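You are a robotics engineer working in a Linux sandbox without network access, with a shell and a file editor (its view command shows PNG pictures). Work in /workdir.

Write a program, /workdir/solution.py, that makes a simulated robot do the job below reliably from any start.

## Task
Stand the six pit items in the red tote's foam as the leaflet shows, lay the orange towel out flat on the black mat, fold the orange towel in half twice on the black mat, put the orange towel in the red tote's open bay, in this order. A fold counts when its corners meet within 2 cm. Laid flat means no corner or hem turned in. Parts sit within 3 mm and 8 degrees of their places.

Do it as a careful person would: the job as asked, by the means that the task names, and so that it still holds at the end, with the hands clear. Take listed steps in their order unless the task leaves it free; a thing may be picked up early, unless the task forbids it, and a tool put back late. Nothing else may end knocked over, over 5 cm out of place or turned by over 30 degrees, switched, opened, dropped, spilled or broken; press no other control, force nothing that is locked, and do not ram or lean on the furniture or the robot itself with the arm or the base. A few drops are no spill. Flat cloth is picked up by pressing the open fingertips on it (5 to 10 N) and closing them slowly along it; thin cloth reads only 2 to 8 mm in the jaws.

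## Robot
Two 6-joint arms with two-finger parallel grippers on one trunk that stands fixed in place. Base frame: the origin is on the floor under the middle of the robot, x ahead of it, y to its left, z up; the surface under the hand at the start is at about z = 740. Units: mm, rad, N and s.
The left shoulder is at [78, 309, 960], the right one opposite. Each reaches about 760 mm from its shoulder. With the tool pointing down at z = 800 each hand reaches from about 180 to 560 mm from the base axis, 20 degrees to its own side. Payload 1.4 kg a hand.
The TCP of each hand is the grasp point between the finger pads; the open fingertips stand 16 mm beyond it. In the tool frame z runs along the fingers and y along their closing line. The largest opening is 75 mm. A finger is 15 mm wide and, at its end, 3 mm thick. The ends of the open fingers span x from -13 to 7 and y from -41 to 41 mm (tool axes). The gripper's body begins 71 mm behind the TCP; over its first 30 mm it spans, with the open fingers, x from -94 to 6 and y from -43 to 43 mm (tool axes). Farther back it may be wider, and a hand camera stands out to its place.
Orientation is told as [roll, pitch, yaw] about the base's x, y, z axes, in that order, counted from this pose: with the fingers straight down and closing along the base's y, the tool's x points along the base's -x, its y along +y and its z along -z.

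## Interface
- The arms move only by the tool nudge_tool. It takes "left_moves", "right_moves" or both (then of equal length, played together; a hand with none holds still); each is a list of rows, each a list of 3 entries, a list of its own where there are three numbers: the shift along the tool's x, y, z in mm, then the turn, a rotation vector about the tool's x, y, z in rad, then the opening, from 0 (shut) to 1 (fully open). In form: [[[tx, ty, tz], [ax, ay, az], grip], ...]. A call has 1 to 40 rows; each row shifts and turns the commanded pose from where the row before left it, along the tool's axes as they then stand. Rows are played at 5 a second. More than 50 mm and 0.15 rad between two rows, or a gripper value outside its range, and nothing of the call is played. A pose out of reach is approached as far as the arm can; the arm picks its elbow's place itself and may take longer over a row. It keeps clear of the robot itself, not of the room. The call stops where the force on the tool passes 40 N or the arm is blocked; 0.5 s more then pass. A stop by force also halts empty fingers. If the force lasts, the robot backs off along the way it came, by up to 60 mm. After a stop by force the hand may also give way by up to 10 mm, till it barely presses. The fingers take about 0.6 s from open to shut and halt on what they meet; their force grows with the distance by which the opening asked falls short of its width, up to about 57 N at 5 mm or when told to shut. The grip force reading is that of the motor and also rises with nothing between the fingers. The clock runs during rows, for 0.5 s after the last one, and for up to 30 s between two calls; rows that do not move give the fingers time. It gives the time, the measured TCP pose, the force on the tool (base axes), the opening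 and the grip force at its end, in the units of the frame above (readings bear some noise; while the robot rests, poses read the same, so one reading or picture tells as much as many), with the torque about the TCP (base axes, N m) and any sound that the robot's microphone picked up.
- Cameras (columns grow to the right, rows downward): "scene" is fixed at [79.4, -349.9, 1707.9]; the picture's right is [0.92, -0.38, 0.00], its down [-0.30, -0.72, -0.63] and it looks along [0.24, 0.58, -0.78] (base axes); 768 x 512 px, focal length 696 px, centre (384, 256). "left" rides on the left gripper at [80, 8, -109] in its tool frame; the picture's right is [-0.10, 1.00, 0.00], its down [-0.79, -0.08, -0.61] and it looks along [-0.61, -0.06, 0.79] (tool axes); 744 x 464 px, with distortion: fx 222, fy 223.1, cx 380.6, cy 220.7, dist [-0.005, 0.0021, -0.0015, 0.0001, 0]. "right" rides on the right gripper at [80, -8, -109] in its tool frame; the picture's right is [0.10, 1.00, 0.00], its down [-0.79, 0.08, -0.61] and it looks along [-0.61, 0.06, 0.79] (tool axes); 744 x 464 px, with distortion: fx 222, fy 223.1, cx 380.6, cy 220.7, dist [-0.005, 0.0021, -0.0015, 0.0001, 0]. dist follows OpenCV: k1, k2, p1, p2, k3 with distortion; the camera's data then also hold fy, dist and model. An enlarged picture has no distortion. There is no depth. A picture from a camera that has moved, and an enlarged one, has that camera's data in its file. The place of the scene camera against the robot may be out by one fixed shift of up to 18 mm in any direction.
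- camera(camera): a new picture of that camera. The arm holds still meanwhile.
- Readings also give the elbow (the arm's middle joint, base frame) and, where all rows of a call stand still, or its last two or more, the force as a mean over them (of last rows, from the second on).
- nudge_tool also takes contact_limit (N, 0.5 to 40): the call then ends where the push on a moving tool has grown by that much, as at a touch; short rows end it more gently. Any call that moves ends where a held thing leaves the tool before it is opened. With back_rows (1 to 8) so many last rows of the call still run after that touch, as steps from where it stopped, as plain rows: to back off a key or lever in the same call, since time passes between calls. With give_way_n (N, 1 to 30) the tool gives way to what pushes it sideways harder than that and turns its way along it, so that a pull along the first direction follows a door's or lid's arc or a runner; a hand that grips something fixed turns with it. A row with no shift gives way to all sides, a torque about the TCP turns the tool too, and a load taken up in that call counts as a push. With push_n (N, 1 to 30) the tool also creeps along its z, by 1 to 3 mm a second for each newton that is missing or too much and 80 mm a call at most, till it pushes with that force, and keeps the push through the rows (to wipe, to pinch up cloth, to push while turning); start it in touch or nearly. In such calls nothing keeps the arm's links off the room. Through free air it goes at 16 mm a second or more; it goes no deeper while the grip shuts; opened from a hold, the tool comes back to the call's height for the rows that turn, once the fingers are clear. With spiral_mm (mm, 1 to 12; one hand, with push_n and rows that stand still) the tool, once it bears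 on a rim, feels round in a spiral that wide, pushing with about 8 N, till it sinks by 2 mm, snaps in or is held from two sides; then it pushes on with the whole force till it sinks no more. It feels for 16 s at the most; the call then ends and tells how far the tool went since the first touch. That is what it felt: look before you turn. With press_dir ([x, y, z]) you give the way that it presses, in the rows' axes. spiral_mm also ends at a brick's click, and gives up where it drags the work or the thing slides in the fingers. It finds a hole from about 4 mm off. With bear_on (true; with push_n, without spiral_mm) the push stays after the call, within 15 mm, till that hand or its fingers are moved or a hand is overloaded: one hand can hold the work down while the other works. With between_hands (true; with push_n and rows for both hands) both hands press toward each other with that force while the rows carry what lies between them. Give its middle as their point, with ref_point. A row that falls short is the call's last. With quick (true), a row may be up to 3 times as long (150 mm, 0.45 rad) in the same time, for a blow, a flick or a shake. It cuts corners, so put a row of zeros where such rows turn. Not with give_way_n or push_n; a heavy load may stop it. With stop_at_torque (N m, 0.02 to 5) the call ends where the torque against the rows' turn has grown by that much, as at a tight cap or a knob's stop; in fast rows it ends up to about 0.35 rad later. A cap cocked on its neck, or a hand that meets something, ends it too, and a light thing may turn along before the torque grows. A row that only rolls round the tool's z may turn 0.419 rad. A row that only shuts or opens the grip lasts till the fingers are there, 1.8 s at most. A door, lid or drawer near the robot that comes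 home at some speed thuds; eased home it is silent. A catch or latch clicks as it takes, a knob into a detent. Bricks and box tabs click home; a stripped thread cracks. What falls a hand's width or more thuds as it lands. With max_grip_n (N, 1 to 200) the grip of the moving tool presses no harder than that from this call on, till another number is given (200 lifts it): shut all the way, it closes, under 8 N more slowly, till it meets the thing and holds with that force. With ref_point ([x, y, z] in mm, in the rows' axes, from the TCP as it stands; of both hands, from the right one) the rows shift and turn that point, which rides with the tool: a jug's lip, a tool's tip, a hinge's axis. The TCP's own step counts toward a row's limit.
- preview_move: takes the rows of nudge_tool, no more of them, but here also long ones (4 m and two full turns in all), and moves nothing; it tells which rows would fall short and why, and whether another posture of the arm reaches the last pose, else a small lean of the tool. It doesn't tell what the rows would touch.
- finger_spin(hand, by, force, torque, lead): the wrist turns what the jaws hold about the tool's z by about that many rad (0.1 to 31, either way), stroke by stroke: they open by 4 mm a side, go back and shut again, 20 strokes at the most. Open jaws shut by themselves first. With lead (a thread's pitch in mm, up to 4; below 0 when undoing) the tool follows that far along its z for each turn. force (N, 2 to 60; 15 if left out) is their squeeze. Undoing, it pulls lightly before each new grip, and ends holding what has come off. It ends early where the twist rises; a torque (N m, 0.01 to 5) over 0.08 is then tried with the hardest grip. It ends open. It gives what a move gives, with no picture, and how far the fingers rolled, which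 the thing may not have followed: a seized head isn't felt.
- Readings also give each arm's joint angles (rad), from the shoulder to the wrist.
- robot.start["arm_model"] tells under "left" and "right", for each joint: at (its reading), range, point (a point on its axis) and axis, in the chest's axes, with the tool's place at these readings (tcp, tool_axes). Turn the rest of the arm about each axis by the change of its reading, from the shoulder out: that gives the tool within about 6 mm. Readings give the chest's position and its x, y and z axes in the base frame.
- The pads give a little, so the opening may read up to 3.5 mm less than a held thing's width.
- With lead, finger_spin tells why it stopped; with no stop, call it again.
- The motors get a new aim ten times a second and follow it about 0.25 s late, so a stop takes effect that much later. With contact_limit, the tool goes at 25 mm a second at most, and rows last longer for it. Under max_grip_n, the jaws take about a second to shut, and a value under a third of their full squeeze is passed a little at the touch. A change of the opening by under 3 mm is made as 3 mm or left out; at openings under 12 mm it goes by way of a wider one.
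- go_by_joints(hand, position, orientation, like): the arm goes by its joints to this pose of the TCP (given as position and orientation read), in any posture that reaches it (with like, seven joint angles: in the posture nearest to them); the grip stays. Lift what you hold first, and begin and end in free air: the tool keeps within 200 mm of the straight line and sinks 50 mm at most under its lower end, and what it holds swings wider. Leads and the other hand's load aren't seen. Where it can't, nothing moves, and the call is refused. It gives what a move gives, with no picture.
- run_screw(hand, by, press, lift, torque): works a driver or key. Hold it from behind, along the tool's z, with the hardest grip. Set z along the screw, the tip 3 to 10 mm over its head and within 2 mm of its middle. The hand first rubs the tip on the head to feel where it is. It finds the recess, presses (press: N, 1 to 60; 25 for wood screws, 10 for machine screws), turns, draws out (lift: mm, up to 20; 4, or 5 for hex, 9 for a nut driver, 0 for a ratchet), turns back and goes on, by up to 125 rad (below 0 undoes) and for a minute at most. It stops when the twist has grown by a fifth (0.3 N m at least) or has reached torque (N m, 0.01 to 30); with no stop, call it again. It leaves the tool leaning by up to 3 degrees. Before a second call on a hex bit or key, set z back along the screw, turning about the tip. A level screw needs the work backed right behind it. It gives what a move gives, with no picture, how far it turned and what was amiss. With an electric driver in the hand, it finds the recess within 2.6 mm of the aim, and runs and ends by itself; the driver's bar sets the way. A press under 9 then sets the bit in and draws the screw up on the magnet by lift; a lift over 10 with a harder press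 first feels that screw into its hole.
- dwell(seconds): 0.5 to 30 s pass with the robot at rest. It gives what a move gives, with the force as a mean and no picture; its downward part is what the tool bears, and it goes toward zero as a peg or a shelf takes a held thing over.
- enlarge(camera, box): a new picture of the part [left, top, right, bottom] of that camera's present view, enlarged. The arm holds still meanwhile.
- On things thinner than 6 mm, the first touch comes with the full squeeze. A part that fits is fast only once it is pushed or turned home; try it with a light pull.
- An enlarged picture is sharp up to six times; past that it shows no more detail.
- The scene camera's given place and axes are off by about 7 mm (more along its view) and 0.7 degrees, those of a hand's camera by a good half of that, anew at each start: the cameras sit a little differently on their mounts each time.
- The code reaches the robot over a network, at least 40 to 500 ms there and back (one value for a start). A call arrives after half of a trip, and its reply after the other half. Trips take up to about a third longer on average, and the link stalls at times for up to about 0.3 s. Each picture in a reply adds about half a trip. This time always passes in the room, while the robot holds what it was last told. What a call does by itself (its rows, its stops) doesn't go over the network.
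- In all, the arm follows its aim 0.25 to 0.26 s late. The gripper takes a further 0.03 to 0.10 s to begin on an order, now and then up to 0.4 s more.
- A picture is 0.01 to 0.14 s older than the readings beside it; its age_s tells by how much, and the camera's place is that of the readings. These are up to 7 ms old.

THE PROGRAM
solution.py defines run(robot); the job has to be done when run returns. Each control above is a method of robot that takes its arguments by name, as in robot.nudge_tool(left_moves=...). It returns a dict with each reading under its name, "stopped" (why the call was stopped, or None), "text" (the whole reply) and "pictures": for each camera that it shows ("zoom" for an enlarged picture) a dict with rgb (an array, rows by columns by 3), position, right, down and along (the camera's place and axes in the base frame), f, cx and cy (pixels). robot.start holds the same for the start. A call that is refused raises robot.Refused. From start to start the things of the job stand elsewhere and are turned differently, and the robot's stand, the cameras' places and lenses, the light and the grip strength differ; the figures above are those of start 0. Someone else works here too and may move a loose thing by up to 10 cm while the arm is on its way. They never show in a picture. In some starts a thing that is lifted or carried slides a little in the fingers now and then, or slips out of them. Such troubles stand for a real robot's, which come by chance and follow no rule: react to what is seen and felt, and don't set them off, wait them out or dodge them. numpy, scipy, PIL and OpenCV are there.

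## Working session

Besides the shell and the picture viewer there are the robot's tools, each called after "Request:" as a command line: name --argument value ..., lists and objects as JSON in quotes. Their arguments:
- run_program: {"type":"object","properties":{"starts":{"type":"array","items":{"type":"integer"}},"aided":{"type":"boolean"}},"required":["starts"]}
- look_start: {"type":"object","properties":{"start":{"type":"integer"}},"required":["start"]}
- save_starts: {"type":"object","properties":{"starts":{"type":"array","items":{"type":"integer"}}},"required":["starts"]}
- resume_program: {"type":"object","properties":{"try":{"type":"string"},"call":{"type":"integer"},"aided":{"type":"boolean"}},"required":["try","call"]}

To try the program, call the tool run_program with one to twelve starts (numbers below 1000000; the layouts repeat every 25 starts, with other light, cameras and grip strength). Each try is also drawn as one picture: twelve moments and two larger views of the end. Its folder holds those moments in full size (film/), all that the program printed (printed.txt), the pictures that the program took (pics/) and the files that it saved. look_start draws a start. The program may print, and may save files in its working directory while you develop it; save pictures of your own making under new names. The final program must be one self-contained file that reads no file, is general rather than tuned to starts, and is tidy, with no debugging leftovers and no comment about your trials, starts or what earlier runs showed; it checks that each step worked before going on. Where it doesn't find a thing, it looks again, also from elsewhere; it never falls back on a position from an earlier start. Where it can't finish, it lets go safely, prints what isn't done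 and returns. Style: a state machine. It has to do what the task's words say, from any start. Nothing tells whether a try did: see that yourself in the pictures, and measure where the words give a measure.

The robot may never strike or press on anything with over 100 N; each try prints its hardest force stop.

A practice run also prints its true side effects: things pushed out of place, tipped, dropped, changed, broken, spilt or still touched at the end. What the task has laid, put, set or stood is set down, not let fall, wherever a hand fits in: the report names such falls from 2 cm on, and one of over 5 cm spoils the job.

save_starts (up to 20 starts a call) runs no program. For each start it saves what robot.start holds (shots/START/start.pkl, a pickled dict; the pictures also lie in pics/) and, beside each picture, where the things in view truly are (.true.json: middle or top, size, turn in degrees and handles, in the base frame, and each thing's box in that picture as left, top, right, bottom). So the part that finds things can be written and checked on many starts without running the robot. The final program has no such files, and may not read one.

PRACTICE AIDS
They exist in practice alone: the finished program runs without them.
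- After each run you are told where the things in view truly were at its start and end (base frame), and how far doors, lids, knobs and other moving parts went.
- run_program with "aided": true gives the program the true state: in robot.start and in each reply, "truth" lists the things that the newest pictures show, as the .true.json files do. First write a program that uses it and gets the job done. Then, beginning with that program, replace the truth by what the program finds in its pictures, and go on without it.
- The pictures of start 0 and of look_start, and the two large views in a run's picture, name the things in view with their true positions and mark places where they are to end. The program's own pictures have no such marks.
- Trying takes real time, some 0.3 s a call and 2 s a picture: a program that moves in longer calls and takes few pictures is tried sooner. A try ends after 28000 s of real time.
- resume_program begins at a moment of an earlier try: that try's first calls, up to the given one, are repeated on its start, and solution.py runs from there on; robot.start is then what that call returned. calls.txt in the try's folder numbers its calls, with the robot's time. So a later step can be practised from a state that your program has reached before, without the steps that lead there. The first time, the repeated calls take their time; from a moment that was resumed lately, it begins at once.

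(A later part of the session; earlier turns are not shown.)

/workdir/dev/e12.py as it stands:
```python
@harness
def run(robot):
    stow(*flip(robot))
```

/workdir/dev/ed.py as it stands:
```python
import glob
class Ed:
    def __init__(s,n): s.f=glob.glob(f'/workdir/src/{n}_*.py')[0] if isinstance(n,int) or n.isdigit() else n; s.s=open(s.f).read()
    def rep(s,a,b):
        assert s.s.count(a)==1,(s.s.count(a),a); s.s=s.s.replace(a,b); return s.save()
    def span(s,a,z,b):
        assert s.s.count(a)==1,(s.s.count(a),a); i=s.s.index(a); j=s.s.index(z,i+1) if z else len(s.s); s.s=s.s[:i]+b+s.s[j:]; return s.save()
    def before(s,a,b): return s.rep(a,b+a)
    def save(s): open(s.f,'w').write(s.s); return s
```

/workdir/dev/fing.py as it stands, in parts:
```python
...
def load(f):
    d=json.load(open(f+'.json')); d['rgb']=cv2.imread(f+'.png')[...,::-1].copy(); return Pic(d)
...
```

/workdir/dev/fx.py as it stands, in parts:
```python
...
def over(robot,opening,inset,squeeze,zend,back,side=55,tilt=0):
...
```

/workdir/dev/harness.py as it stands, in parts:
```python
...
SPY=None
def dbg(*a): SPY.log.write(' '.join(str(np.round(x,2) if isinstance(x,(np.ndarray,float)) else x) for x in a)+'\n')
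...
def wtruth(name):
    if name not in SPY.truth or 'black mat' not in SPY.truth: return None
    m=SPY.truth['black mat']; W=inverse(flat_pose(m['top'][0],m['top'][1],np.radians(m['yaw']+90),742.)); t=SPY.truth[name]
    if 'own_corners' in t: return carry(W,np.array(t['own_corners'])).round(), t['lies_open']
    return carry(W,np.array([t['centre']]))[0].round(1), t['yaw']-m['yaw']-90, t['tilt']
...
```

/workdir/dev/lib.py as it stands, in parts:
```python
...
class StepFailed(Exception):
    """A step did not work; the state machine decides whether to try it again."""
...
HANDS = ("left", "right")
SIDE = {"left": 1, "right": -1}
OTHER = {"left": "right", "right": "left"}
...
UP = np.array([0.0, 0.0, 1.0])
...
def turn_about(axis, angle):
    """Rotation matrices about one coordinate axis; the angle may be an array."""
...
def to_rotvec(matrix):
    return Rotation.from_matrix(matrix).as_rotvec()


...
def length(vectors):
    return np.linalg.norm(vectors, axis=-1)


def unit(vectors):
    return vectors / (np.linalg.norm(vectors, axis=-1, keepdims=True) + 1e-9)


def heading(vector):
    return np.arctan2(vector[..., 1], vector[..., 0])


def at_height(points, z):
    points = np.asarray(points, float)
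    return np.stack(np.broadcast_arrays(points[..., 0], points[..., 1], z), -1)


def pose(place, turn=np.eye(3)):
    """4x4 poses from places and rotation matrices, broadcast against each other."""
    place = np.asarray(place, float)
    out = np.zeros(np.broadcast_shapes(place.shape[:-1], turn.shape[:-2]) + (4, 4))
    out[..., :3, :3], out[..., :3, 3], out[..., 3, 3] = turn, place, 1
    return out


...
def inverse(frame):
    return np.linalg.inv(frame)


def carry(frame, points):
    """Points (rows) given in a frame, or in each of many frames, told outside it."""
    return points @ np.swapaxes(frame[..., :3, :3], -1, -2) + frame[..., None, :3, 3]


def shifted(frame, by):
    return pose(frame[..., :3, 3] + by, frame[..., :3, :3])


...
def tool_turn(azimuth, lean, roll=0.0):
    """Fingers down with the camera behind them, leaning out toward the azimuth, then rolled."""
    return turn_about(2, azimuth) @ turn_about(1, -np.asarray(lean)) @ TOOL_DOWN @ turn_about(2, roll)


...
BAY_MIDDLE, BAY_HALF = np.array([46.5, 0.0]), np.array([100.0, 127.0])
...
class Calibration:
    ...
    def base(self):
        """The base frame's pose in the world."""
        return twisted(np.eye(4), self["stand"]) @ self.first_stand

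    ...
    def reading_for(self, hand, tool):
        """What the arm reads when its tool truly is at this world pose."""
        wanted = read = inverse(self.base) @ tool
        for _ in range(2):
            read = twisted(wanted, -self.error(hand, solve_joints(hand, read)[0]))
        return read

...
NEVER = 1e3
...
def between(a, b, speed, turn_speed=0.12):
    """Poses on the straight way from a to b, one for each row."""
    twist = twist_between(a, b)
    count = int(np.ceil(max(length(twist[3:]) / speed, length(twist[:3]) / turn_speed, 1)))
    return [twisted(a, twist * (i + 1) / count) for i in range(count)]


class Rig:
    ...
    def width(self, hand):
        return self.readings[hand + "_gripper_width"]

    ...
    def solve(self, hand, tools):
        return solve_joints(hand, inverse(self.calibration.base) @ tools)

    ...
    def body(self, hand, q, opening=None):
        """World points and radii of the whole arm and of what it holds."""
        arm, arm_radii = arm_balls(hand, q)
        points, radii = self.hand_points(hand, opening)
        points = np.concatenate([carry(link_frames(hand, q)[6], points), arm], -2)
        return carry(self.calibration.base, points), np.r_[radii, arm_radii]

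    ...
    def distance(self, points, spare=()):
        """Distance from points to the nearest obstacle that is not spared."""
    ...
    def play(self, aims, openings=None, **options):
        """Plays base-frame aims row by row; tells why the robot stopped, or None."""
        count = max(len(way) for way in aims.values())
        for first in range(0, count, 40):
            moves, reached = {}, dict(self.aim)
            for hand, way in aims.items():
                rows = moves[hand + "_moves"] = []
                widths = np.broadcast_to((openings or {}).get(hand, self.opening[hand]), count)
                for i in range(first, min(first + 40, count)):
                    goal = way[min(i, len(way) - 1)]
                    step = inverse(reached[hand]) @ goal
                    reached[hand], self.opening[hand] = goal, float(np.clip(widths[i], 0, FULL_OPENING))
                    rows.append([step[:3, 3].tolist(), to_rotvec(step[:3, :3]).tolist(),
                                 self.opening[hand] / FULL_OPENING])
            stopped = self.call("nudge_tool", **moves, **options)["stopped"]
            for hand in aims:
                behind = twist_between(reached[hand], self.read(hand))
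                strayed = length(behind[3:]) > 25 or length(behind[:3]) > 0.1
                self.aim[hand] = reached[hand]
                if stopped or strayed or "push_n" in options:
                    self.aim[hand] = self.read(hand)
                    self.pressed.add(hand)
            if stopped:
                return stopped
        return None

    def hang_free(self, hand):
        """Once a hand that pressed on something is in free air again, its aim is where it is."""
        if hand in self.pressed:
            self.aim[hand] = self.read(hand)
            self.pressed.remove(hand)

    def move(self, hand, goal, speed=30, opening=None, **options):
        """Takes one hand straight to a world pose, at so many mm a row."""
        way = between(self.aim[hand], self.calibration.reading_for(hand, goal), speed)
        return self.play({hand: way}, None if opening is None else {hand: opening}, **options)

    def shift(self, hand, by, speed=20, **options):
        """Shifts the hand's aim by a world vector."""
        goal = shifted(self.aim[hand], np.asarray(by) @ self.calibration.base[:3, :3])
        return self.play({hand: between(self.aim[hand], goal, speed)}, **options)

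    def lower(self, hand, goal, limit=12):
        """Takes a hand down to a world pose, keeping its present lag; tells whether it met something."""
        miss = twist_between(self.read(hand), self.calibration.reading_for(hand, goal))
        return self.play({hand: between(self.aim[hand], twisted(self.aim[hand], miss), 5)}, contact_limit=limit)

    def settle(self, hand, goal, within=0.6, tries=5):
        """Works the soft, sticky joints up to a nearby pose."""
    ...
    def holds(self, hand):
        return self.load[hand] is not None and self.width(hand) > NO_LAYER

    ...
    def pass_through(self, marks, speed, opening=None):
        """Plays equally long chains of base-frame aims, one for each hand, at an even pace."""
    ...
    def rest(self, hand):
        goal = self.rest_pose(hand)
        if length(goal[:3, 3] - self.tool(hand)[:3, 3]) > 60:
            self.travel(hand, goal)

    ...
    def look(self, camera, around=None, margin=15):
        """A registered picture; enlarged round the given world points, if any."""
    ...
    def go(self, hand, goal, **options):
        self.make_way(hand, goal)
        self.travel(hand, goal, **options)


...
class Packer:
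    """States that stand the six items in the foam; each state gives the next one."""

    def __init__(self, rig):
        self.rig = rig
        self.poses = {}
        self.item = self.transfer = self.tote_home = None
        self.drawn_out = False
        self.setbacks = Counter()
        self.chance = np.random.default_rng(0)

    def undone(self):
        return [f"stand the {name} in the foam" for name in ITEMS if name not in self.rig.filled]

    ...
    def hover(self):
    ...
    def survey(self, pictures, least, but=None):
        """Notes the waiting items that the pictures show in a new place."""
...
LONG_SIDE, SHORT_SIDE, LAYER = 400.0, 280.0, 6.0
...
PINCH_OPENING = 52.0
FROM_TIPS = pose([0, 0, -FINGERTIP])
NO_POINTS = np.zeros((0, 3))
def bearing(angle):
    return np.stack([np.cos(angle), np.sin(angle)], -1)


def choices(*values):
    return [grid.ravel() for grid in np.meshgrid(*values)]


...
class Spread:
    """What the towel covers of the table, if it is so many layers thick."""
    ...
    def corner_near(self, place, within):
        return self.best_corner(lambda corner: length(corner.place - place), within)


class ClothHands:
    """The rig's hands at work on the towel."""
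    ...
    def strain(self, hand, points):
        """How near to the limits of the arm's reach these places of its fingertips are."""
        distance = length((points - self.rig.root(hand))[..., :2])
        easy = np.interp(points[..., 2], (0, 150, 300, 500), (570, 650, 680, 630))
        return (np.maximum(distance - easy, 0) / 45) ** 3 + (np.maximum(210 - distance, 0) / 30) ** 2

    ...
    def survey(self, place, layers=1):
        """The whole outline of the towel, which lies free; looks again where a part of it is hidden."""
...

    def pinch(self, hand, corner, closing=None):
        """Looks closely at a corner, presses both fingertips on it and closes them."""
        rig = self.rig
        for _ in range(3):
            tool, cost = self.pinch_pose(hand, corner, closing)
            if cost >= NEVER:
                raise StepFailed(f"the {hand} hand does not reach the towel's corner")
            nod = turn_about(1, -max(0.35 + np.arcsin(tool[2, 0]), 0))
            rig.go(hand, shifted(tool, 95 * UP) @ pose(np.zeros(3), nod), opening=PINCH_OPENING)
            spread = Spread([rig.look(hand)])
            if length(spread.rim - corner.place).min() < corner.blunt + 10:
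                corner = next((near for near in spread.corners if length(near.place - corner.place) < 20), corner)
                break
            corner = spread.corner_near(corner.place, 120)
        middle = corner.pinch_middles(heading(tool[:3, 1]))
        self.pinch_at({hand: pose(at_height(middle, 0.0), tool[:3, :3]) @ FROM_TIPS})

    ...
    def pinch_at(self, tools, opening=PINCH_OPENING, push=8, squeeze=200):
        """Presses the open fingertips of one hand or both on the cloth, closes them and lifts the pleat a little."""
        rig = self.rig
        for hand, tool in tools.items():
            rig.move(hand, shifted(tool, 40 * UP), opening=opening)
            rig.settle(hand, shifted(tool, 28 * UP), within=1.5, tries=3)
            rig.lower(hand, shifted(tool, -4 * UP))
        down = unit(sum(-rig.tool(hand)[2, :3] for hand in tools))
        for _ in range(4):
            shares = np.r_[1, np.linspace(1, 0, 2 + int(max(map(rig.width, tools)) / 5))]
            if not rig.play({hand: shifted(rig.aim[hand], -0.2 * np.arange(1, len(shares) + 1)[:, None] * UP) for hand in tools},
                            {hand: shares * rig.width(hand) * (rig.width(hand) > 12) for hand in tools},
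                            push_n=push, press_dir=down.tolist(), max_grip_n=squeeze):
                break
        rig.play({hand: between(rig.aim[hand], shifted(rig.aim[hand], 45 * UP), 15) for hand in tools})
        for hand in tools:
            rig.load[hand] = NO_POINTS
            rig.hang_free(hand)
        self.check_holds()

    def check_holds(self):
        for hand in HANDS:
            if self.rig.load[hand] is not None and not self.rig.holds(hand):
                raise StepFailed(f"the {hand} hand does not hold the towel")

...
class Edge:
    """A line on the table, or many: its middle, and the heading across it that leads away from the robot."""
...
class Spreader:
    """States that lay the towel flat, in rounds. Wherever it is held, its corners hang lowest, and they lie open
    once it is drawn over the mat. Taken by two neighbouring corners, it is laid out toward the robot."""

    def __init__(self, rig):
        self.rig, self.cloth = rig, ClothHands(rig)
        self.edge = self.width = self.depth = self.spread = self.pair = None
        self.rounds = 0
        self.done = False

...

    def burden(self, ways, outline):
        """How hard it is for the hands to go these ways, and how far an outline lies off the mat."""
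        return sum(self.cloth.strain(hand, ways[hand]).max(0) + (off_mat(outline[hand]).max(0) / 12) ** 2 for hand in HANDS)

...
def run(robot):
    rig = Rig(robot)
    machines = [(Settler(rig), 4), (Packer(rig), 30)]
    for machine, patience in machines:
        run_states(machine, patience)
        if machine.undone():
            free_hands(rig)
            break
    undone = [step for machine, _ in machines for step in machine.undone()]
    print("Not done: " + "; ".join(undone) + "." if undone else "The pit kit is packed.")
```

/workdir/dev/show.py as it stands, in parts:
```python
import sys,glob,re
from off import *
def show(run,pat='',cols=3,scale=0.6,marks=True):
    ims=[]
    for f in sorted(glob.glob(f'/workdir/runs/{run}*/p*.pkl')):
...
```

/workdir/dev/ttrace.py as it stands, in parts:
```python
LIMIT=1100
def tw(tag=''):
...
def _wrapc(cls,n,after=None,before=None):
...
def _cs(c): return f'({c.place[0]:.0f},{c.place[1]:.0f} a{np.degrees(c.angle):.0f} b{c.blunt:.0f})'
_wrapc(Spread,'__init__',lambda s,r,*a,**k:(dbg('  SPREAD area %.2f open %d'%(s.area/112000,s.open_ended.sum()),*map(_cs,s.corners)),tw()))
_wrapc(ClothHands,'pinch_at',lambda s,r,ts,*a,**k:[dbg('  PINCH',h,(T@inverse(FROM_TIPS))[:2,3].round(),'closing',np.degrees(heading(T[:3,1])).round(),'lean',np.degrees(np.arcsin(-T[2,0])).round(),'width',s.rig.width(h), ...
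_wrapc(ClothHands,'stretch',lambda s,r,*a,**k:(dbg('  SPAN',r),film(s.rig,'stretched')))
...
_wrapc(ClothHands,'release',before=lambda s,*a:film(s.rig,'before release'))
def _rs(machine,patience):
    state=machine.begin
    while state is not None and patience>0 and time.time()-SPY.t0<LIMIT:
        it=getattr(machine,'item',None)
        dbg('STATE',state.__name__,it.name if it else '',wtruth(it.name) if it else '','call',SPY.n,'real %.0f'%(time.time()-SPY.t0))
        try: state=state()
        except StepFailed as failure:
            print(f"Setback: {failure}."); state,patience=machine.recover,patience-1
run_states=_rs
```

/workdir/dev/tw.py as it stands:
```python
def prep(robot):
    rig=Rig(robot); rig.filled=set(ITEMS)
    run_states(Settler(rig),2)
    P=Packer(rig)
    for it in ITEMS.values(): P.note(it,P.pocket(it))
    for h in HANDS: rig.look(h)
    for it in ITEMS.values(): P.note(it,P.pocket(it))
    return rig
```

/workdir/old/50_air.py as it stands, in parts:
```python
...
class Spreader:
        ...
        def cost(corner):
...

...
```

View /tmp/m.png

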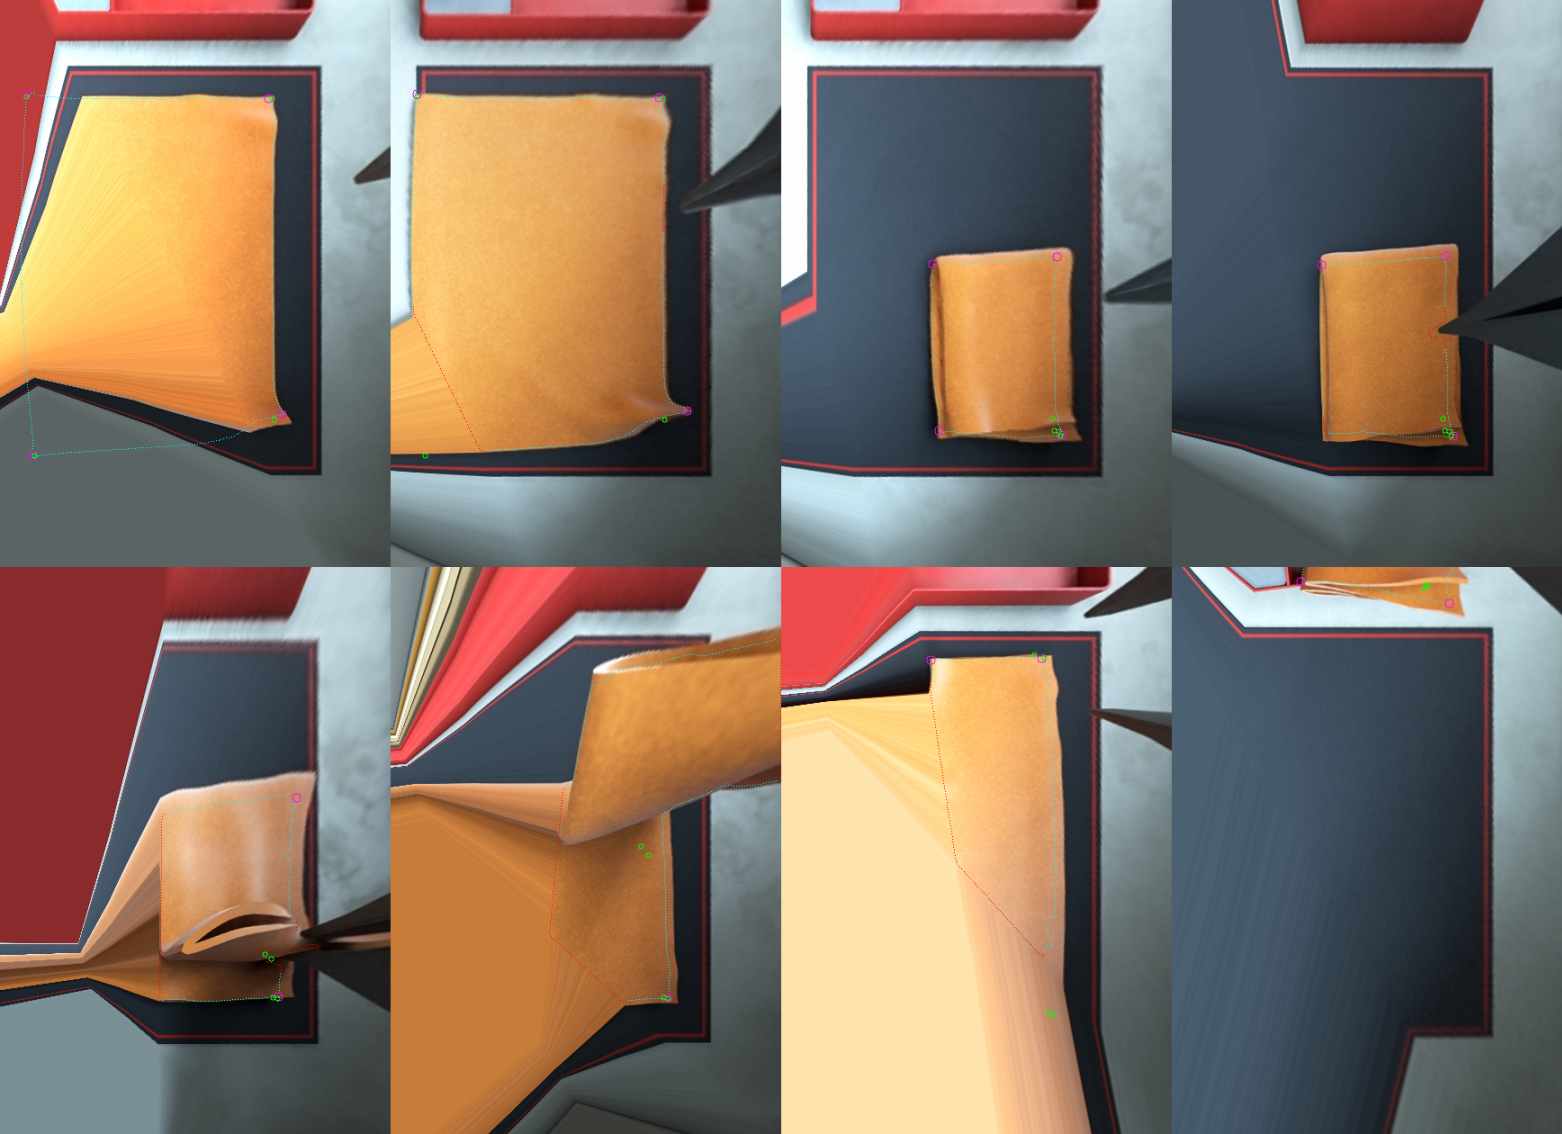

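```bash
cd /workdir/dev; cat > e_.py <<'E'
from ed import Ed
e=Ed(45)
e.span("    def is_flat(self):","    def best_corner",'''    def box(self, toward):
        """Middle, heading and sides of the tightest rectangle, told along the side that is nearest to a heading."""
        middle, sides, angle = cv2.minAreaRect(np.float32(self.rim))
        quarters = round((toward - np.radians(angle)) / (np.pi / 2))
        return np.array(middle), np.radians(angle) + quarters * np.pi / 2, np.roll(sides, quarters)

    def box_corner(self, toward, ahead, left):
        middle, toward, sides = self.box(toward)
        return middle + sides / 2 * [ahead, left] @ axes(toward)

    def is_flat(self):
        return self.area > 0.94 * LONG_SIDE * SHORT_SIDE

''')
e.before("def choices(",'''def axes(toward):
    """The level directions along a heading and to the left of it."""
    return bearing(toward + np.array([0, np.pi / 2]))


''')
e.span("    def pinch_at(","    def check_holds",'''    def touch(self, hand, tool, opening, back=0.0):
        """Lowers the open fingers till they meet something at a pose, or so far back from it."""
        rig = self.rig
        rig.move(hand, shifted(tool, back + 40 * UP), opening=opening)
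        rig.settle(hand, shifted(tool, back + 26 * UP), within=1.5, tries=3)
        rig.lower(hand, shifted(tool, back - 3 * UP))

    def pinch_at(self, tools):
        """Presses the open fingertips of one hand or both on the cloth, closes them and lifts the pleat a little.
        Tells where they closed."""
        rig = self.rig
        for hand, tool in tools.items():
            self.touch(hand, tool, PINCH_OPENING)
        down = unit(sum(-rig.tool(hand)[2, :3] for hand in tools))
        for _ in range(4):
            shares = np.r_[1, np.linspace(1, 0, 2 + int(max(map(rig.width, tools)) / 5))]
            sinking = -0.2 * np.arange(1, len(shares) + 1)[:, None] * UP
            if not rig.play({hand: shifted(rig.aim[hand], sinking) for hand in tools},
                            {hand: shares * rig.width(hand) * (rig.width(hand) > 12) for hand in tools},
                            push_n=8, press_dir=down.tolist(), max_grip_n=200):
                break
        places = {hand: self.tips(hand)[:2] for hand in tools}
        rig.play({hand: between(rig.aim[hand], shifted(rig.aim[hand], 45 * UP), 15) for hand in tools})
        for hand in tools:
            rig.load[hand] = NO_POINTS
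            rig.hang_free(hand)
        self.check_holds()
        return places

    def holding_pose(self, hand, tips, toward, tilt, opening=5, like=None, firm=False):
        """A tool pose that closes along a heading and points toward it by a tilt, as nearly as reach and room allow,
        and its cost. It turns little from a pose that it is to be like."""
        rig, spare = self.rig, ("towel", "table")
        side, lean, stray, yaw = choices((-np.pi / 2, np.pi / 2), np.radians(np.arange(-72, 73, 6)),
                                         [0] if firm else np.radians(np.arange(-70, 71, 7)), np.radians([-24, -12, 0, 12, 24]))
        tools = pose(tips, turn_about(2, toward + yaw) @ turn_about(1, -tilt - stray) @ tool_turn(side, lean)) @ FROM_TIPS
        q, margin = rig.solve(hand, tools)
        costs = (0.5 * lean ** 2 + 2 * stray ** 2 + 8 * yaw ** 2 + 0.05 * abs(q[:, 5])
                 + 60 * np.maximum(0.1 - margin, 0) + 4 * np.maximum(0.25 - margin, 0))
        if like is not None:
            costs += 0.5 * length(to_rotvec(tools[:, :3, :3] @ like[:3, :3].T)) ** 2 + NEVER * (tools[:, :3, 1] @ like[:3, 1] < 0)
        few = costs.argsort()[:250]
        points, radii = rig.body(hand, q[few], opening)
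        room = np.minimum(rig.distance(points, spare) - 6, points[..., 2] + 100 * (radii < 1) - 4) - radii
        costs = costs[few] + 0.3 * np.maximum(-room.min(-1), 0)
        return tools[few[costs.argmin()]], costs.min()

    def steer(self, ways, speed=15):
        """Takes the holding fingertips through marks, each a place, a heading and a tilt; tells the last tool poses."""
        rig, aims, tools = self.rig, {}, {}
        for hand, marks in ways.items():
            tools[hand], aims[hand] = rig.tool(hand), []
            for mark in marks:
                tools[hand] = self.holding_pose(hand, *mark, like=tools[hand])[0]
                aims[hand].append(rig.calibration.reading_for(hand, tools[hand]))
        rig.pass_through(aims, speed)
        self.check_holds()
        return tools

    def slip_off(self, hands, toward, steps):
        """Lets go in steps, each a distance toward a heading, a rise and an opening."""
        rig = self.rig
        ahead, rise, openings = np.transpose(steps)
        shifts = at_height(ahead[:, None] * bearing(toward), rise) @ rig.calibration.base[:3, :3]
        rig.play({hand: shifted(rig.aim[hand], shifts) for hand in hands}, dict.fromkeys(hands, openings))
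        rig.load.update(dict.fromkeys(hands))

''')
E
python3 e_.py; cat > ../src/55_folding.py <<'E'
# ---------------------------------------------------------------- folding the towel and stowing it

STRIP, PACKAGE = np.array([409.0, 130.0]), np.array([195.0, 135.0])
CREEP = np.pi * LAYER / 2
HEM_PINCH_DEPTH = 22.0
ROLL_OUT = ((1, 0, 12), (3, 0, 24), (6, 0, 36), (12, 0, 45), (22, 2, 45), (32, 10, 45), (35, 30, 45), (30, 65, 45))
BACK_OUT = ((3, 3, 18), (6, 6, 26), (9, 9, 34), (12, 12, 42), (0, 14, 42), (-12, 22, 42), (-20, 50, 42), (-20, 80, 42))
RIDGE_OPENING, RIDGE_TILT = 55.0, 0.78


@dataclass
class Hold:
    """One hand's part in a fold. Offsets are told along the fold's heading and to the left of it."""
    corner: np.ndarray
    mate: np.ndarray
    pinch: np.ndarray
    landing: np.ndarray


class Folder:
    """States that fold the flat towel twice and put it in the bay. A hem is pinched against a finger that stands on
    the mat, and carried over. The outer layer has the longer way round the second fold, so the first fold
    is made askew by half of that difference."""

    def __init__(self, rig):
        self.rig, self.cloth = rig, ClothHands(rig)
        self.spreader = Spreader(rig, self.plan_first_fold)
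        self.begin = self.spreader.begin
        self.spread = self.holds = self.toward = self.hand = None
        self.folds = 0
        self.done = False

    def undone(self):
        steps = ["lay the towel flat", "fold the towel", "fold the towel again", "put the towel in the bay"]
        return steps[self.spreader.done + self.folds + self.done:]

    @property
    def layers(self):
        return 2 ** self.folds

    def corner(self, ahead, left):
        return self.spread.corner_near(self.spread.box_corner(self.toward, ahead, left), 60).place

    def plan_first_fold(self):
        self.spread, self.toward = self.spreader.spread, 0.0
        self.holds = {hand: Hold(self.corner(-1, side), self.corner(1, side), np.array([HEM_PINCH_DEPTH, -35 * side]),
                                 np.array([-33, CREEP])) for hand, side in SIDE.items()}
        self.toward = heading(self.corner(-1, 1) - self.corner(-1, -1)) - np.pi / 2
        return self.take_hem

    def plan_second_fold(self):
        self.toward = self.spread.box(np.pi / 2)[1]
        hold = Hold(self.corner(-1, -1), self.corner(1, -1), np.array([HEM_PINCH_DEPTH, 45]), np.array([-42, 0]))
        ends = at_height(np.array([hold.corner, hold.mate]) + [[20, 45], [-40, 45]] @ axes(self.toward), 0.0)
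        self.holds = {min(HANDS, key=lambda hand: self.cloth.strain(hand, ends).sum()): hold}
        return self.take_hem

    def hem_pose(self, hand):
        hold = self.holds[hand]
        tips = at_height(hold.corner + hold.pinch @ axes(self.toward), 0.0)
        return self.cloth.holding_pose(hand, tips, self.toward, 0.035 + 0.07 * self.layers, PINCH_OPENING, firm=True)[0]

    def seen_corner(self, hand, place, within):
        return Spread([self.rig.look(hand)], self.layers).corner_near(place, within).place

    def take_hem(self):
        rig, cloth = self.rig, self.cloth
        for hand, hold in self.holds.items():
            for _ in range(3):
                cloth.hover(hand, self.hem_pose(hand))
                expected, hold.corner = hold.corner, self.seen_corner(hand, hold.corner, 110)
                if length(hold.corner - expected) < 20:
                    break
            place = cloth.pinch_at({hand: self.hem_pose(hand)})[hand]
            hold.landing = hold.landing + [0, axes(self.toward)[1] @ (place - hold.corner)]
        return self.raise_end if self.folds else self.raise_edge

    def raise_edge(self):
        """Lifts the edge so high that the far hem is drawn into easy reach."""
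        cloth = self.cloth
        left, right = (cloth.tips(hand) for hand in HANDS)
        edge, span = Edge(np.array([-150, np.clip((left + right)[1] / 2, -20, 10)]), 0.0), cloth.span()
        cloth.steer({hand: [(at_height(cloth.tips(hand), 60.0), self.toward, 0)]
                     + [(edge.mark(hand, span, *step), 0, 0) for step in ((0, 160), (0, 122), (40, 100))] for hand in HANDS})
        self.toward = 0.0
        for hand, hold in self.holds.items():
            hold.mate = edge.mark(hand, LONG_SIDE, 145)[:2]
        return self.lay_over

    def raise_end(self):
        self.cloth.steer({hand: [(at_height(self.cloth.tips(hand)[:2] + ahead * bearing(self.toward), z), self.toward, tilt)
                                 for ahead, z, tilt in ((15, 50, 0), (60, 110, 0), (130, 145, -0.2), (200, 125, -0.4))]
                          for hand in self.holds})
        return self.lay_over

    def lay_over(self):
        """Brings the held hem down on the other one, which is looked at anew on the way, and lets it roll out."""
        for within, short, z in ((90, 25, 55), (25, 0, 18)):
            for hand, hold in self.holds.items():
                hold.mate = self.seen_corner(hand, hold.mate, within)
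            tools = self.cloth.steer({hand: [(at_height(hold.mate + (hold.landing - [short, 0]) @ axes(self.toward),
                                                        z + 8 * self.layers), self.toward, -0.44)]
                                      for hand, hold in self.holds.items()}, speed=12)
        for hand, tool in tools.items():
            self.rig.settle(hand, tool, within=2, tries=2)
        self.cloth.slip_off(self.holds, self.toward, ROLL_OUT)
        return self.check_fold

    def check_fold(self):
        """A fold whose corners do not meet has a larger outline than it should."""
        sides = (STRIP, PACKAGE)[self.folds]
        middle = np.mean([hold.mate for hold in self.holds.values()], 0) + ((-65, 0), (-95, 65))[self.folds] @ axes(self.toward)
        self.spread = self.cloth.survey(middle, 2 * self.layers)
        if abs(self.spread.box(np.pi / 2)[2] - sides).max() > 25:
            raise StepFailed("the corners of the fold do not meet")
        self.folds += 1
        return self.take_ridge if self.folds == 2 else self.plan_second_fold

    def way_to_bay(self, start):
        """Marks that draw the package by its ridge over the mat, over the rim and to the far end of the bay."""
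        tote = self.rig.calibration.tote
        places = carry(tote, np.array([(0, 240, 28), (0, 180, 62), (0, 60, 62), (0, -40, 50), (0, -88, 30), (0, -88, 18)])
                       + at_height(BAY_MIDDLE, 0.0))
        return [(at_height(start, 24.0), self.toward, RIDGE_TILT)] + [(place, heading(tote[:3, 1]), RIDGE_TILT) for place in places]

    def ridge_pose(self, hand):
        middle, self.toward, sides = self.spread.box(np.pi / 2)
        tips = at_height(middle + (8 - sides[0] / 2) * bearing(self.toward), RIDGE_OPENING / 2 * np.sin(RIDGE_TILT))
        return self.cloth.holding_pose(hand, tips, self.toward, RIDGE_TILT, RIDGE_OPENING, firm=True)

    def take_ridge(self):
        """Slides one finger under the bulge of the second fold and closes the other down on it."""
        rig, cloth = self.rig, self.cloth
        hand = self.hand = min(HANDS, key=lambda hand: self.ridge_pose(hand)[1]
                               + cloth.holding_pose(hand, *self.way_to_bay(np.zeros(2))[-1])[1])
        tool, back = self.ridge_pose(hand)[0], at_height(-22 * bearing(self.toward), 0.0)
        rig.rest(OTHER[hand])
        rig.go(hand, shifted(tool, back + 70 * UP), opening=RIDGE_OPENING)
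        if length(Spread([rig.look(hand)], self.layers).rim - (tool @ inverse(FROM_TIPS))[:2, 3]).min() > 25:
            self.spread = cloth.survey(np.zeros(2), self.layers)
            return self.take_ridge
        cloth.touch(hand, tool, RIDGE_OPENING, back)
        rig.shift(hand, -1.1 * back, speed=6)
        openings = np.linspace(RIDGE_OPENING, 0, 10)[[*range(1, 10), -1, -1]]
        to_lower_finger = -np.sign(tool[2, 1]) * tool[:3, 1] @ rig.calibration.base[:3, :3]
        rig.play({hand: shifted(rig.aim[hand], (RIDGE_OPENING - openings)[:, None] / 2 * to_lower_finger)}, {hand: openings})
        rig.load[hand] = NO_POINTS
        cloth.check_holds()
        return self.draw_into_bay

    def draw_into_bay(self):
        marks = self.way_to_bay(self.cloth.tips(self.hand))
        self.cloth.steer({self.hand: marks[:2]})
        self.rig.look(self.hand)
        marks = self.way_to_bay(self.cloth.tips(self.hand))
        self.cloth.steer({self.hand: marks[2:]})
        self.cloth.slip_off([self.hand], marks[-1][1], BACK_OUT)
        return self.check_bay

    def check_bay(self):
        rig = self.rig
        rig.blocks.pop("towel", None)
        self.spread = self.cloth.survey(carry(rig.calibration.tote, at_height([BAY_MIDDLE], 0.0))[0, :2], self.layers)
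        rim = carry(inverse(rig.calibration.tote), at_height(self.spread.rim, 0.0))[:, :2]
        if (abs(rim - BAY_MIDDLE) > BAY_HALF + 5).any():
            raise StepFailed("the towel is not all in the bay")
        self.done = True
        return None

    def recover(self):
        """Begins again with laying the towel flat."""
        self.folds = 0
        return self.spreader.recover()
E
cat > e_.py <<'E'
from ed import Ed
e=Ed(45)
e.rep('''            nod = turn_about(1, -max(0.35 + np.arcsin(tool[2, 0]), 0))
            rig.go(hand, shifted(tool, 95 * UP) @ pose(np.zeros(3), nod), opening=PINCH_OPENING)
''','''            self.hover(hand, tool)
''')
e.before("    def pinch(self,",'''    def hover(self, hand, tool):
        """Goes above a pose, nodding so that the camera sees past the fingers."""
        nod = turn_about(1, -max(0.35 + np.arcsin(tool[2, 0]), 0))
        self.rig.go(hand, shifted(tool, 95 * UP) @ pose(np.zeros(3), nod), opening=PINCH_OPENING)

''')
e=Ed(50)
e.rep('''    def __init__(self, rig):
        self.rig, self.cloth = rig, ClothHands(rig)
''','''    def __init__(self, rig, then):
        self.rig, self.cloth, self.then = rig, ClothHands(rig), then
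''')
e.span("    def undone(self):","    def burden","")
e.rep('''            return None
        self.rounds += 1''','''            return self.then if self.done else None
        self.rounds += 1''')
Ed(90).rep("(Packer(rig), 30)]","(Packer(rig), 30), (Folder(rig), 20)]")
e=Ed('ttrace.py')
e.rep("'tips',s.tips(h).round()) for h,T in ts.items()])","'closed',r[h].round(),'tips',s.tips(h).round()) for h,T in ts.items()])")
e.before("def _rs(",'''def gap(tag):
    if 'orange towel' not in SPY.truth: return
    c=wtruth('orange towel')[0]; c=c[np.lexsort((c[:,2],(c[:,1]-c[:,1].min())//200))]; g=max(length(a[:2]-b[:2]) for a in c for b in c)
    dbg('   GAP',tag,*([int(g),(c[1:]-c[0]).astype(int).tolist()] if g<150 else ['pairs',(c[1::2]-c[::2]).astype(int).tolist()]),'at',c[0])
_wrapc(ClothHands,'steer',lambda s,r,ways,*a,**k:dbg('  steered',*[f'{h[0]} {np.round(ways[h][-1][0])} {s.tips(h).round()} f{s.rig.tool(h)[:3,2].round(2)} w{s.rig.width(h)}' for h in ways]))
_wrapc(ClothHands,'survey',lambda s,r,*a,**k:(dbg('  BOX',*r.box(np.pi/2)),gap('survey') if len(a)>1 else 0))
''')
open('e13.py','w').write('''@harness
def run(robot):
    F=Folder(prep(robot)); run_states(F,1); print(F.undone())
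''')
E
python3 e_.py; python3 build.py tw.py ttrace.py e13.py
```

```text
(no output)
```

Request:
resume_program --try "028_start2" --call 372 --aided true

```text
start 2: the program ran to its end; ended at 987 s after 84 calls; force stops 0; side effects: none; picture: runs/045_start2/film.png
truly, at the start (base frame, mm): yellow oil bottle middle [331.0, 49.0, 781.0], turned -98.0 degrees; blue cleaner bottle middle [533.0, 77.0, 778.0], turned 140.0 degrees; clear wheel tube middle [435.0, 94.0, 766.0], turned -50.0 degrees; green battery tin middle [536.0, 157.0, 759.0], turned -40.0 degrees; purple step gauge middle [372.0, 60.0, 756.0], turned -88.0 degrees; pink grease pot middle [284.0, -58.0, 759.0], turned 54.0 degrees; orange towel middle [460.0, 268.0, 768.0], its own corners [[373.0, 310.0, 745.0], [477.0, 198.0, 745.0], [396.0, 250.0, 769.0], [551.0, 367.0, 746.0]], 22% lying open; black mat top [435.0, 160.0, 742.0], turned -90.0 degrees; red tote's open bay top [471.0, -230.0, 744.0], turned -90.0 degrees; red tote middle [425.0, -230.0, 754.0], turned -90.0 degrees
truly, at the end (base frame, mm): yellow oil bottle middle [303.0, -137.0, 793.0], turned -127.0 degrees; blue cleaner bottle middle [303.0, -187.0, 790.0], turned 108.0 degrees; clear wheel tube middle [302.0, -241.0, 778.0], turned -66.0 degrees; green battery tin middle [303.0, -307.0, 771.0], turned 90.0 degrees; purple step gauge middle [345.0, -194.0, 768.0], turned -90.0 degrees; pink grease pot middle [344.0, -288.0, 771.0], turned 54.0 degrees; orange towel middle [455.0, -251.0, 756.0], its own corners [[491.0, -149.0, 747.0], [530.0, -166.0, 760.0], [533.0, -159.0, 750.0], [501.0, -144.0, 752.0]], 28% lying open; black mat top [435.0, 160.0, 742.0], turned -90.0 degrees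; red tote's open bay top [469.0, -229.0, 744.0], turned -90.0 degrees; red tote middle [423.0, -229.0, 754.0], turned -90.0 degrees; black motor box middle [340.0, -470.0, 758.0], turned 7.0 degrees; shipping label middle [508.0, -505.0, 815.0], turned -90.0 degrees; label feeder middle [546.0, -505.0, 777.0], turned -90.0 degrees; yellow wheel box middle [348.0, -545.0, 755.0], turned -4.0 degrees; pit kit leaflet middle [797.0, -78.0, 873.0], turned -89.0 degrees
real 372 s
```

```bash
cd /workdir/dev; ./T '045' | cut -c1-150; python3 show.py '045' 'p(0[1-9][0-9]|1)' 5 0.42
```

```text
== /workdir/runs/045_start2/log.txt
STATE begin call 0 real 0
STATE look_at_fingers call 3 real 8
STATE begin call 7 real 19
STATE inspect call 7 real 19
 SPREAD area 0.91 open 255 (-164,-195 a93 b2) (136,157 a46 b1) (106,-191 a98 b2)
TOWEL [[110,166,5],[108,-191,3],[-165,-193,3],[-156,206,3]] 0.99
 SPREAD area 0.95 open 22 (-164,-195 a90 b2) (-158,206 a85 b0) (136,157 a46 b1) (105,-190 a100 b1)
TOWEL [[110,166,5],[108,-191,3],[-165,-193,3],[-156,206,3]] 0.99
 SPREAD area 0.95 open 0 (-165,-195 a91 b2) (-158,206 a85 b0) (120,160 a81 b0) (105,-190 a102 b0)
TOWEL [[110,166,5],[108,-191,3],[-165,-193,3],[-156,206,3]] 0.99
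 BOX [-27.16 0.65] 1.54 [407.55 288.04]
STATE plan_first_fold call 13 real 33
STATE take_hem call 13 real 33
 SPREAD area 0.28 open 284 (-160,206 a86 b0) (159,167 a46 b2)
TOWEL [[110,166,5],[108,-191,3],[-165,-193,3],[-156,206,3]] 0.99
 PINCH left [-138 170] closing 179.0 lean -6.0 width 4.2 closed [-129 167] tips [-139 165 36]
 SPREAD area 0.77 open 678 (-166,-191 a87 b2) (109,-185 a105 b0)
TOWEL [[87,210,6],[110,-187,3],[-166,-192,3],[-139,196,39]] 0.97
 PINCH right [-144 -157] closing 179.0 lean 0.0 width 4.2 closed [-137 -144] tips [-146 -156 26]
STATE raise_edge call 30 real 139
 steered l [-110 165 100] [-109 165 102] f[ 0.01 -0.11 -0.99] w4.2 r [-110 -156 100] [-109 -155 108] f[ 0.01 0.01 -1 ] w4.2
STATE lay_over call 31 real 150
 SPREAD area 0.21 open 256 (3,212 a94 b0)
TOWEL [[3,212,6],[8,-184,3],[-125,-183,112],[-110,196,107]] 0.54
 SPREAD area 0.23 open 344 (-135,-129 a131 b1) (9,-183 a96 b1)
TOWEL [[3,212,6],[8,-184,3],[-125,-183,112],[-110,196,107]] 0.54
 steered l [-55 184 63] [-51 185 66] f[-0.28 -0.11 -0.95] w4.0 r [ -49 -126 63] [ -45 -123 71] f[-0.18 0.22 -0.96] w4.2
 SPREAD area 0.18 open 292 (-130,220 a111 b1) (7,212 a95 b1)
TOWEL [[7,212,6],[8,-184,3],[-60,-159,75],[-50,213,71]] 0.5
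 SPREAD area 0.22 open 528 (-114,-180 a100 b1) (-126,-110 a132 b1) (9,-182 a91 b0)
TOWEL [[7,212,6],[8,-184,3],[-60,-159,75],[-50,213,71]] 0.5
 steered l [-26 184 26] [-25 184 29] f[-0.3 -0.11 -0.95] w4.0 r [ -24 -125 26] [ -21 -122 34] f[-0.28 0.42 -0.87] w4.2
STATE check_fold call 42 real 207
 SPREAD area 0.48 open 13 (-107,-188 a79 b4) (-112,219 a86 b1) (23,218 a87 b0) (3,-181 a103 b0)
TOWEL [[7,213,4],[9,-184,3],[-7,-172,30],[22,214,11]] 0.5
 SPREAD area 0.47 open 0 (-108,-186 a82 b3) (-112,219 a85 b1) (22,219 a86 b2) (3,-181 a97 b1)
TOWEL [[7,213,4],[9,-184,3],[-7,-172,30],[22,214,11]] 0.5
 BOX [-51.39 16.64] 1.55 [404.86 142.61]
 GAP survey pairs [[-16,12,27],[15,1,7]] at [ 9 -184 3]
STATE plan_second_fold call 47 real 220
STATE take_hem call 47 real 220
 SPREAD area 0.35 open 405 (24,199 a68 b1) (-2,-183 a123 b0)
TOWEL [[7,213,4],[9,-184,3],[-7,-172,30],[22,214,11]] 0.5
 PINCH left [ -47 -160] closing 89.0 lean 0.0 width 6.8 closed [ -42 -157] tips [ -44 -154 12]
STATE raise_end call 56 real 260
 steered l [-41 46 125] [-43 45 123] f[-0.01 -0.39 -0.92] w6.6
STATE lay_over call 57 real 272
 SPREAD area 0.29 open 145 (-49,-58 a57 b3) (-94,6 a113 b3) (-84,16 a117 b1) (-98,-25 a46 b1) (-123,-21 a101 b4) (-117,217 a67 b6) (25,208 a87 b2) (-1
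TOWEL [[8,206,4],[-12,24,142],[-12,56,152],[23,207,11]] 0.31
 steered l [-17 142 71] [-20 138 70] f[-0.01 -0.42 -0.91] w6.6
 SPREAD area 0.29 open 384 (-123,11 a99 b4) (24,208 a90 b2) (36,-19 a86 b4)
TOWEL [[8,206,3],[11,121,90],[13,149,97],[23,207,10]] 0.28
 steered l [-17 167 34] [-20 162 34] f[-0.01 -0.43 -0.9 ] w6.6
STATE check_fold call 63 real 302
 SPREAD area 0.25 open 0 (-120,20 a99 b3) (-111,208 a87 b1) (37,189 a124 b3) (24,10 a91 b5)
TOWEL [[7,208,3],[40,187,18],[46,196,7],[22,209,7]] 0.28
 BOX [-42.52 111.35] 1.49 [196.55 150.82]
 GAP survey 40 [[39,-12,4],[15,1,4],[33,-21,15]] at [ 7 208 3]
STATE take_ridge call 65 real 306
 SPREAD area 0.26 open 60 (-120,29 a105 b3) (-112,204 a51 b5) (-57,238 a114 b4) (5,243 a121 b3)
TOWEL [[7,208,3],[40,187,18],[46,196,7],[22,209,7]] 0.28
STATE draw_into_bay call 74 real 323
 steered r [ 35 -150 28] [ 29 -161 20] f[-0.01 0.66 -0.75] w7.7
 steered r [ 34 -478 18] [ 25 -489 27] f[-0.03 0.37 -0.93] w7.5
STATE check_bay call 78 real 360
 SPREAD area 0.28 open 127 (-41,-514 a108 b3) (97,-319 a110 b2) (106,-509 a93 b5)
TOWEL [[56,-309,5],[95,-326,18],[98,-319,8],[66,-304,10]] 0.28
 SPREAD area 0.28 open 111 (-44,-511 a102 b4) (97,-319 a110 b2) (105,-504 a93 b4)
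TOWEL [[56,-309,5],[95,-326,18],[98,-319,8],[66,-304,10]] 0.28
 SPREAD area 0.28 open 17 (-44,-511 a102 b4) (98,-320 a104 b3) (104,-504 a94 b5)
TOWEL [[56,-309,5],[95,-326,18],[98,-319,8],[66,-304,10]] 0.28
 BOX [ 21.12 -409 ] 1.63 [205.19 167.07]
 GAP survey 43 [[42,-10,3],[10,5,5],[39,-17,13]] at [ 56 -309 5]
19
```

View /tmp/m.png

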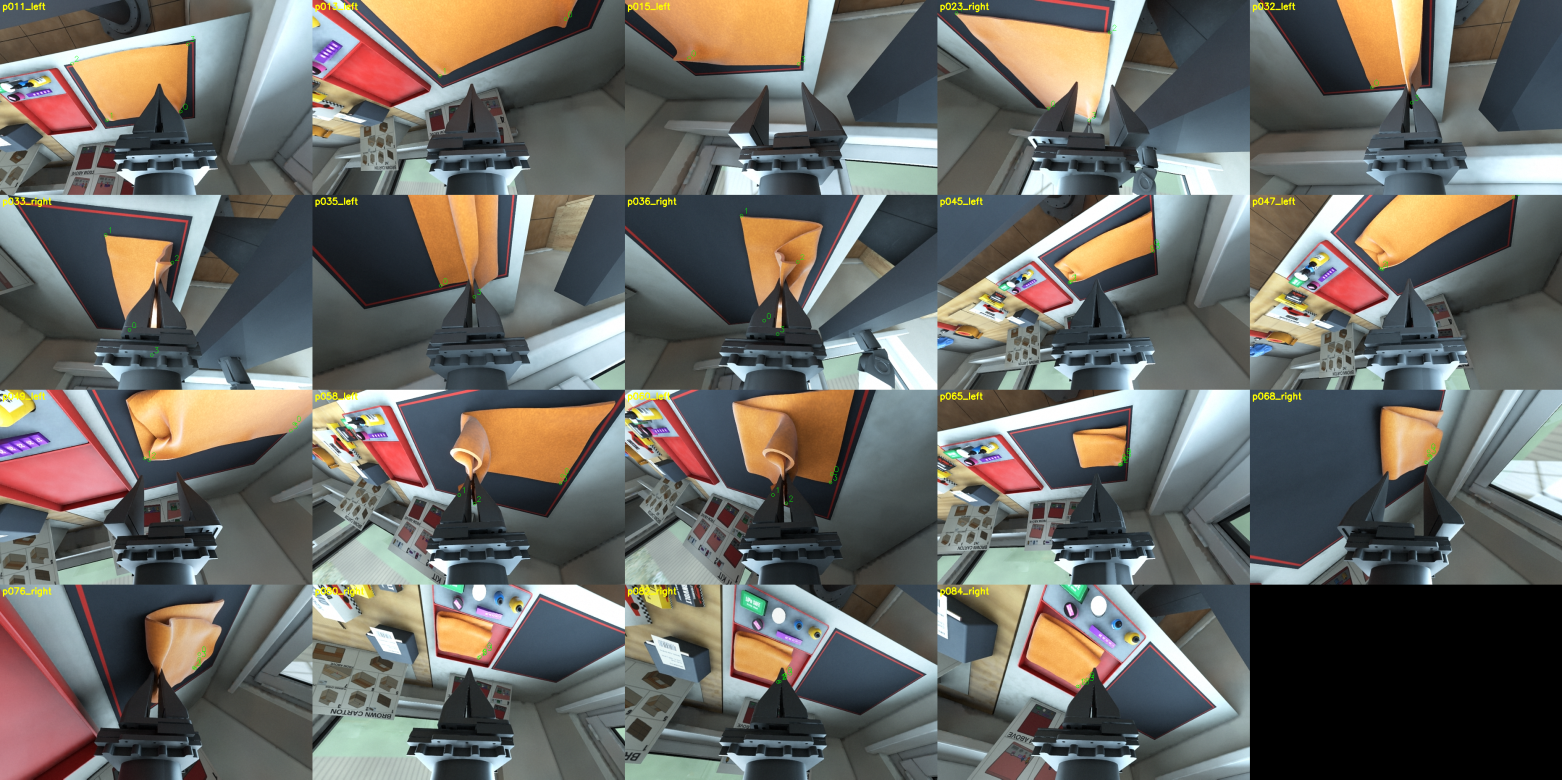

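```bash
cd /workdir/dev
cat > e_.py <<'E'
from ed import Ed
e=Ed(45)
e.rep('''        places = {hand: self.tips(hand)[:2] for hand in tools}
''','').rep("        return places\n","").rep('''lifts the pleat a little.
        Tells where they closed."""''','lifts the pleat a little."""')
e=Ed(55)
e.rep('''            place = cloth.pinch_at({hand: self.hem_pose(hand)})[hand]
            hold.landing = hold.landing + [0, axes(self.toward)[1] @ (place - hold.corner)]
''','''            cloth.pinch_at({hand: self.hem_pose(hand)})
''')
e.rep("np.array([-33, CREEP])","np.array([-46, CREEP - 35 * side])").rep("np.array([-42, 0])","np.array([-42, 45])")
e.rep("(0, -40, 50), (0, -88, 30), (0, -88, 18)","(0, -30, 50), (0, -72, 30), (0, -72, 16)")
e=Ed('ttrace.py')
e.rep("'closed',r[h].round(),","")
e.rep("(dbg('  SPREAD area %.2f open %d'%(s.area/112000,s.open_ended.sum()),*map(_cs,s.corners)),tw())","VERB and (dbg('  SPREAD area %.2f open %d'%(s.area/112000,s.open_ended.sum()),*map(_cs,s.corners)),tw())")
e.rep("LIMIT=1100","LIMIT=1100; VERB=0")
e.rep("dbg('  BOX',*r.box(np.pi/2))","dbg('  BOX %.2f'%(r.area/112000),*[np.round(x) for x in r.box(np.pi/2)[::2]],*map(_cs,r.corners)),tw()")
e.before("def _rs(",'''def _near(p):
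    r=wtruth('orange towel')
    return [] if r is None else [(c-at_height(p,0.)).round().astype(int).tolist() for c in r[0] if length(c[:2]-p)<110]
_wrapc(Folder,'seen_corner',lambda s,r,h,*a:dbg('  corner',h[0],r.round(),'true-seen',*_near(r)))
''')
E
python3 e_.py; python3 build.py tw.py ttrace.py e13.py
```

```text
(no output)
```

Request:
resume_program --try "028_start2" --call 372 --aided true

```text
start 2: the program ran to its end; ended at 898 s after 47 calls; force stops 0; side effects: none; picture: runs/046_start2/film.png
truly, at the start (base frame, mm): yellow oil bottle middle [331.0, 49.0, 781.0], turned -98.0 degrees; blue cleaner bottle middle [533.0, 77.0, 778.0], turned 140.0 degrees; clear wheel tube middle [435.0, 94.0, 766.0], turned -50.0 degrees; green battery tin middle [536.0, 157.0, 759.0], turned -40.0 degrees; purple step gauge middle [372.0, 60.0, 756.0], turned -88.0 degrees; pink grease pot middle [284.0, -58.0, 759.0], turned 54.0 degrees; orange towel middle [460.0, 268.0, 768.0], its own corners [[373.0, 310.0, 745.0], [477.0, 198.0, 745.0], [396.0, 250.0, 769.0], [551.0, 367.0, 746.0]], 22% lying open; black mat top [435.0, 160.0, 742.0], turned -90.0 degrees; red tote's open bay top [471.0, -230.0, 744.0], turned -90.0 degrees; red tote middle [425.0, -230.0, 754.0], turned -90.0 degrees
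truly, at the end (base frame, mm): yellow oil bottle middle [303.0, -137.0, 793.0], turned -127.0 degrees; blue cleaner bottle middle [303.0, -187.0, 790.0], turned 108.0 degrees; clear wheel tube middle [302.0, -241.0, 778.0], turned -66.0 degrees; green battery tin middle [303.0, -307.0, 771.0], turned 90.0 degrees; purple step gauge middle [345.0, -194.0, 768.0], turned -90.0 degrees; pink grease pot middle [344.0, -288.0, 771.0], turned 54.0 degrees; orange towel middle [369.0, 166.0, 749.0], its own corners [[437.0, 361.0, 748.0], [434.0, -32.0, 745.0], [397.0, -27.0, 774.0], [378.0, 367.0, 759.0]], 52% lying open; black mat top [435.0, 160.0, 742.0], turned -90.0 degrees; red tote's open bay top [469.0, -229.0, 744.0], turned -90.0 degrees; black motor box middle [340.0, -470.0, 758.0], turned 7.0 degrees; yellow wheel box middle [348.0, -545.0, 755.0], turned -4.0 degrees; red tote middle [423.0, -229.0, 754.0], turned -90.0 degrees; shipping label middle [508.0, -505.0, 815.0], turned -90.0 degrees; white shell box middle [395.0, -630.0, 774.0], turned 0.0 degrees; label feeder middle [546.0, -505.0, 777.0], turned -90.0 degrees
Setback: the towel shows no corner where one is needed.
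real 209 s
```

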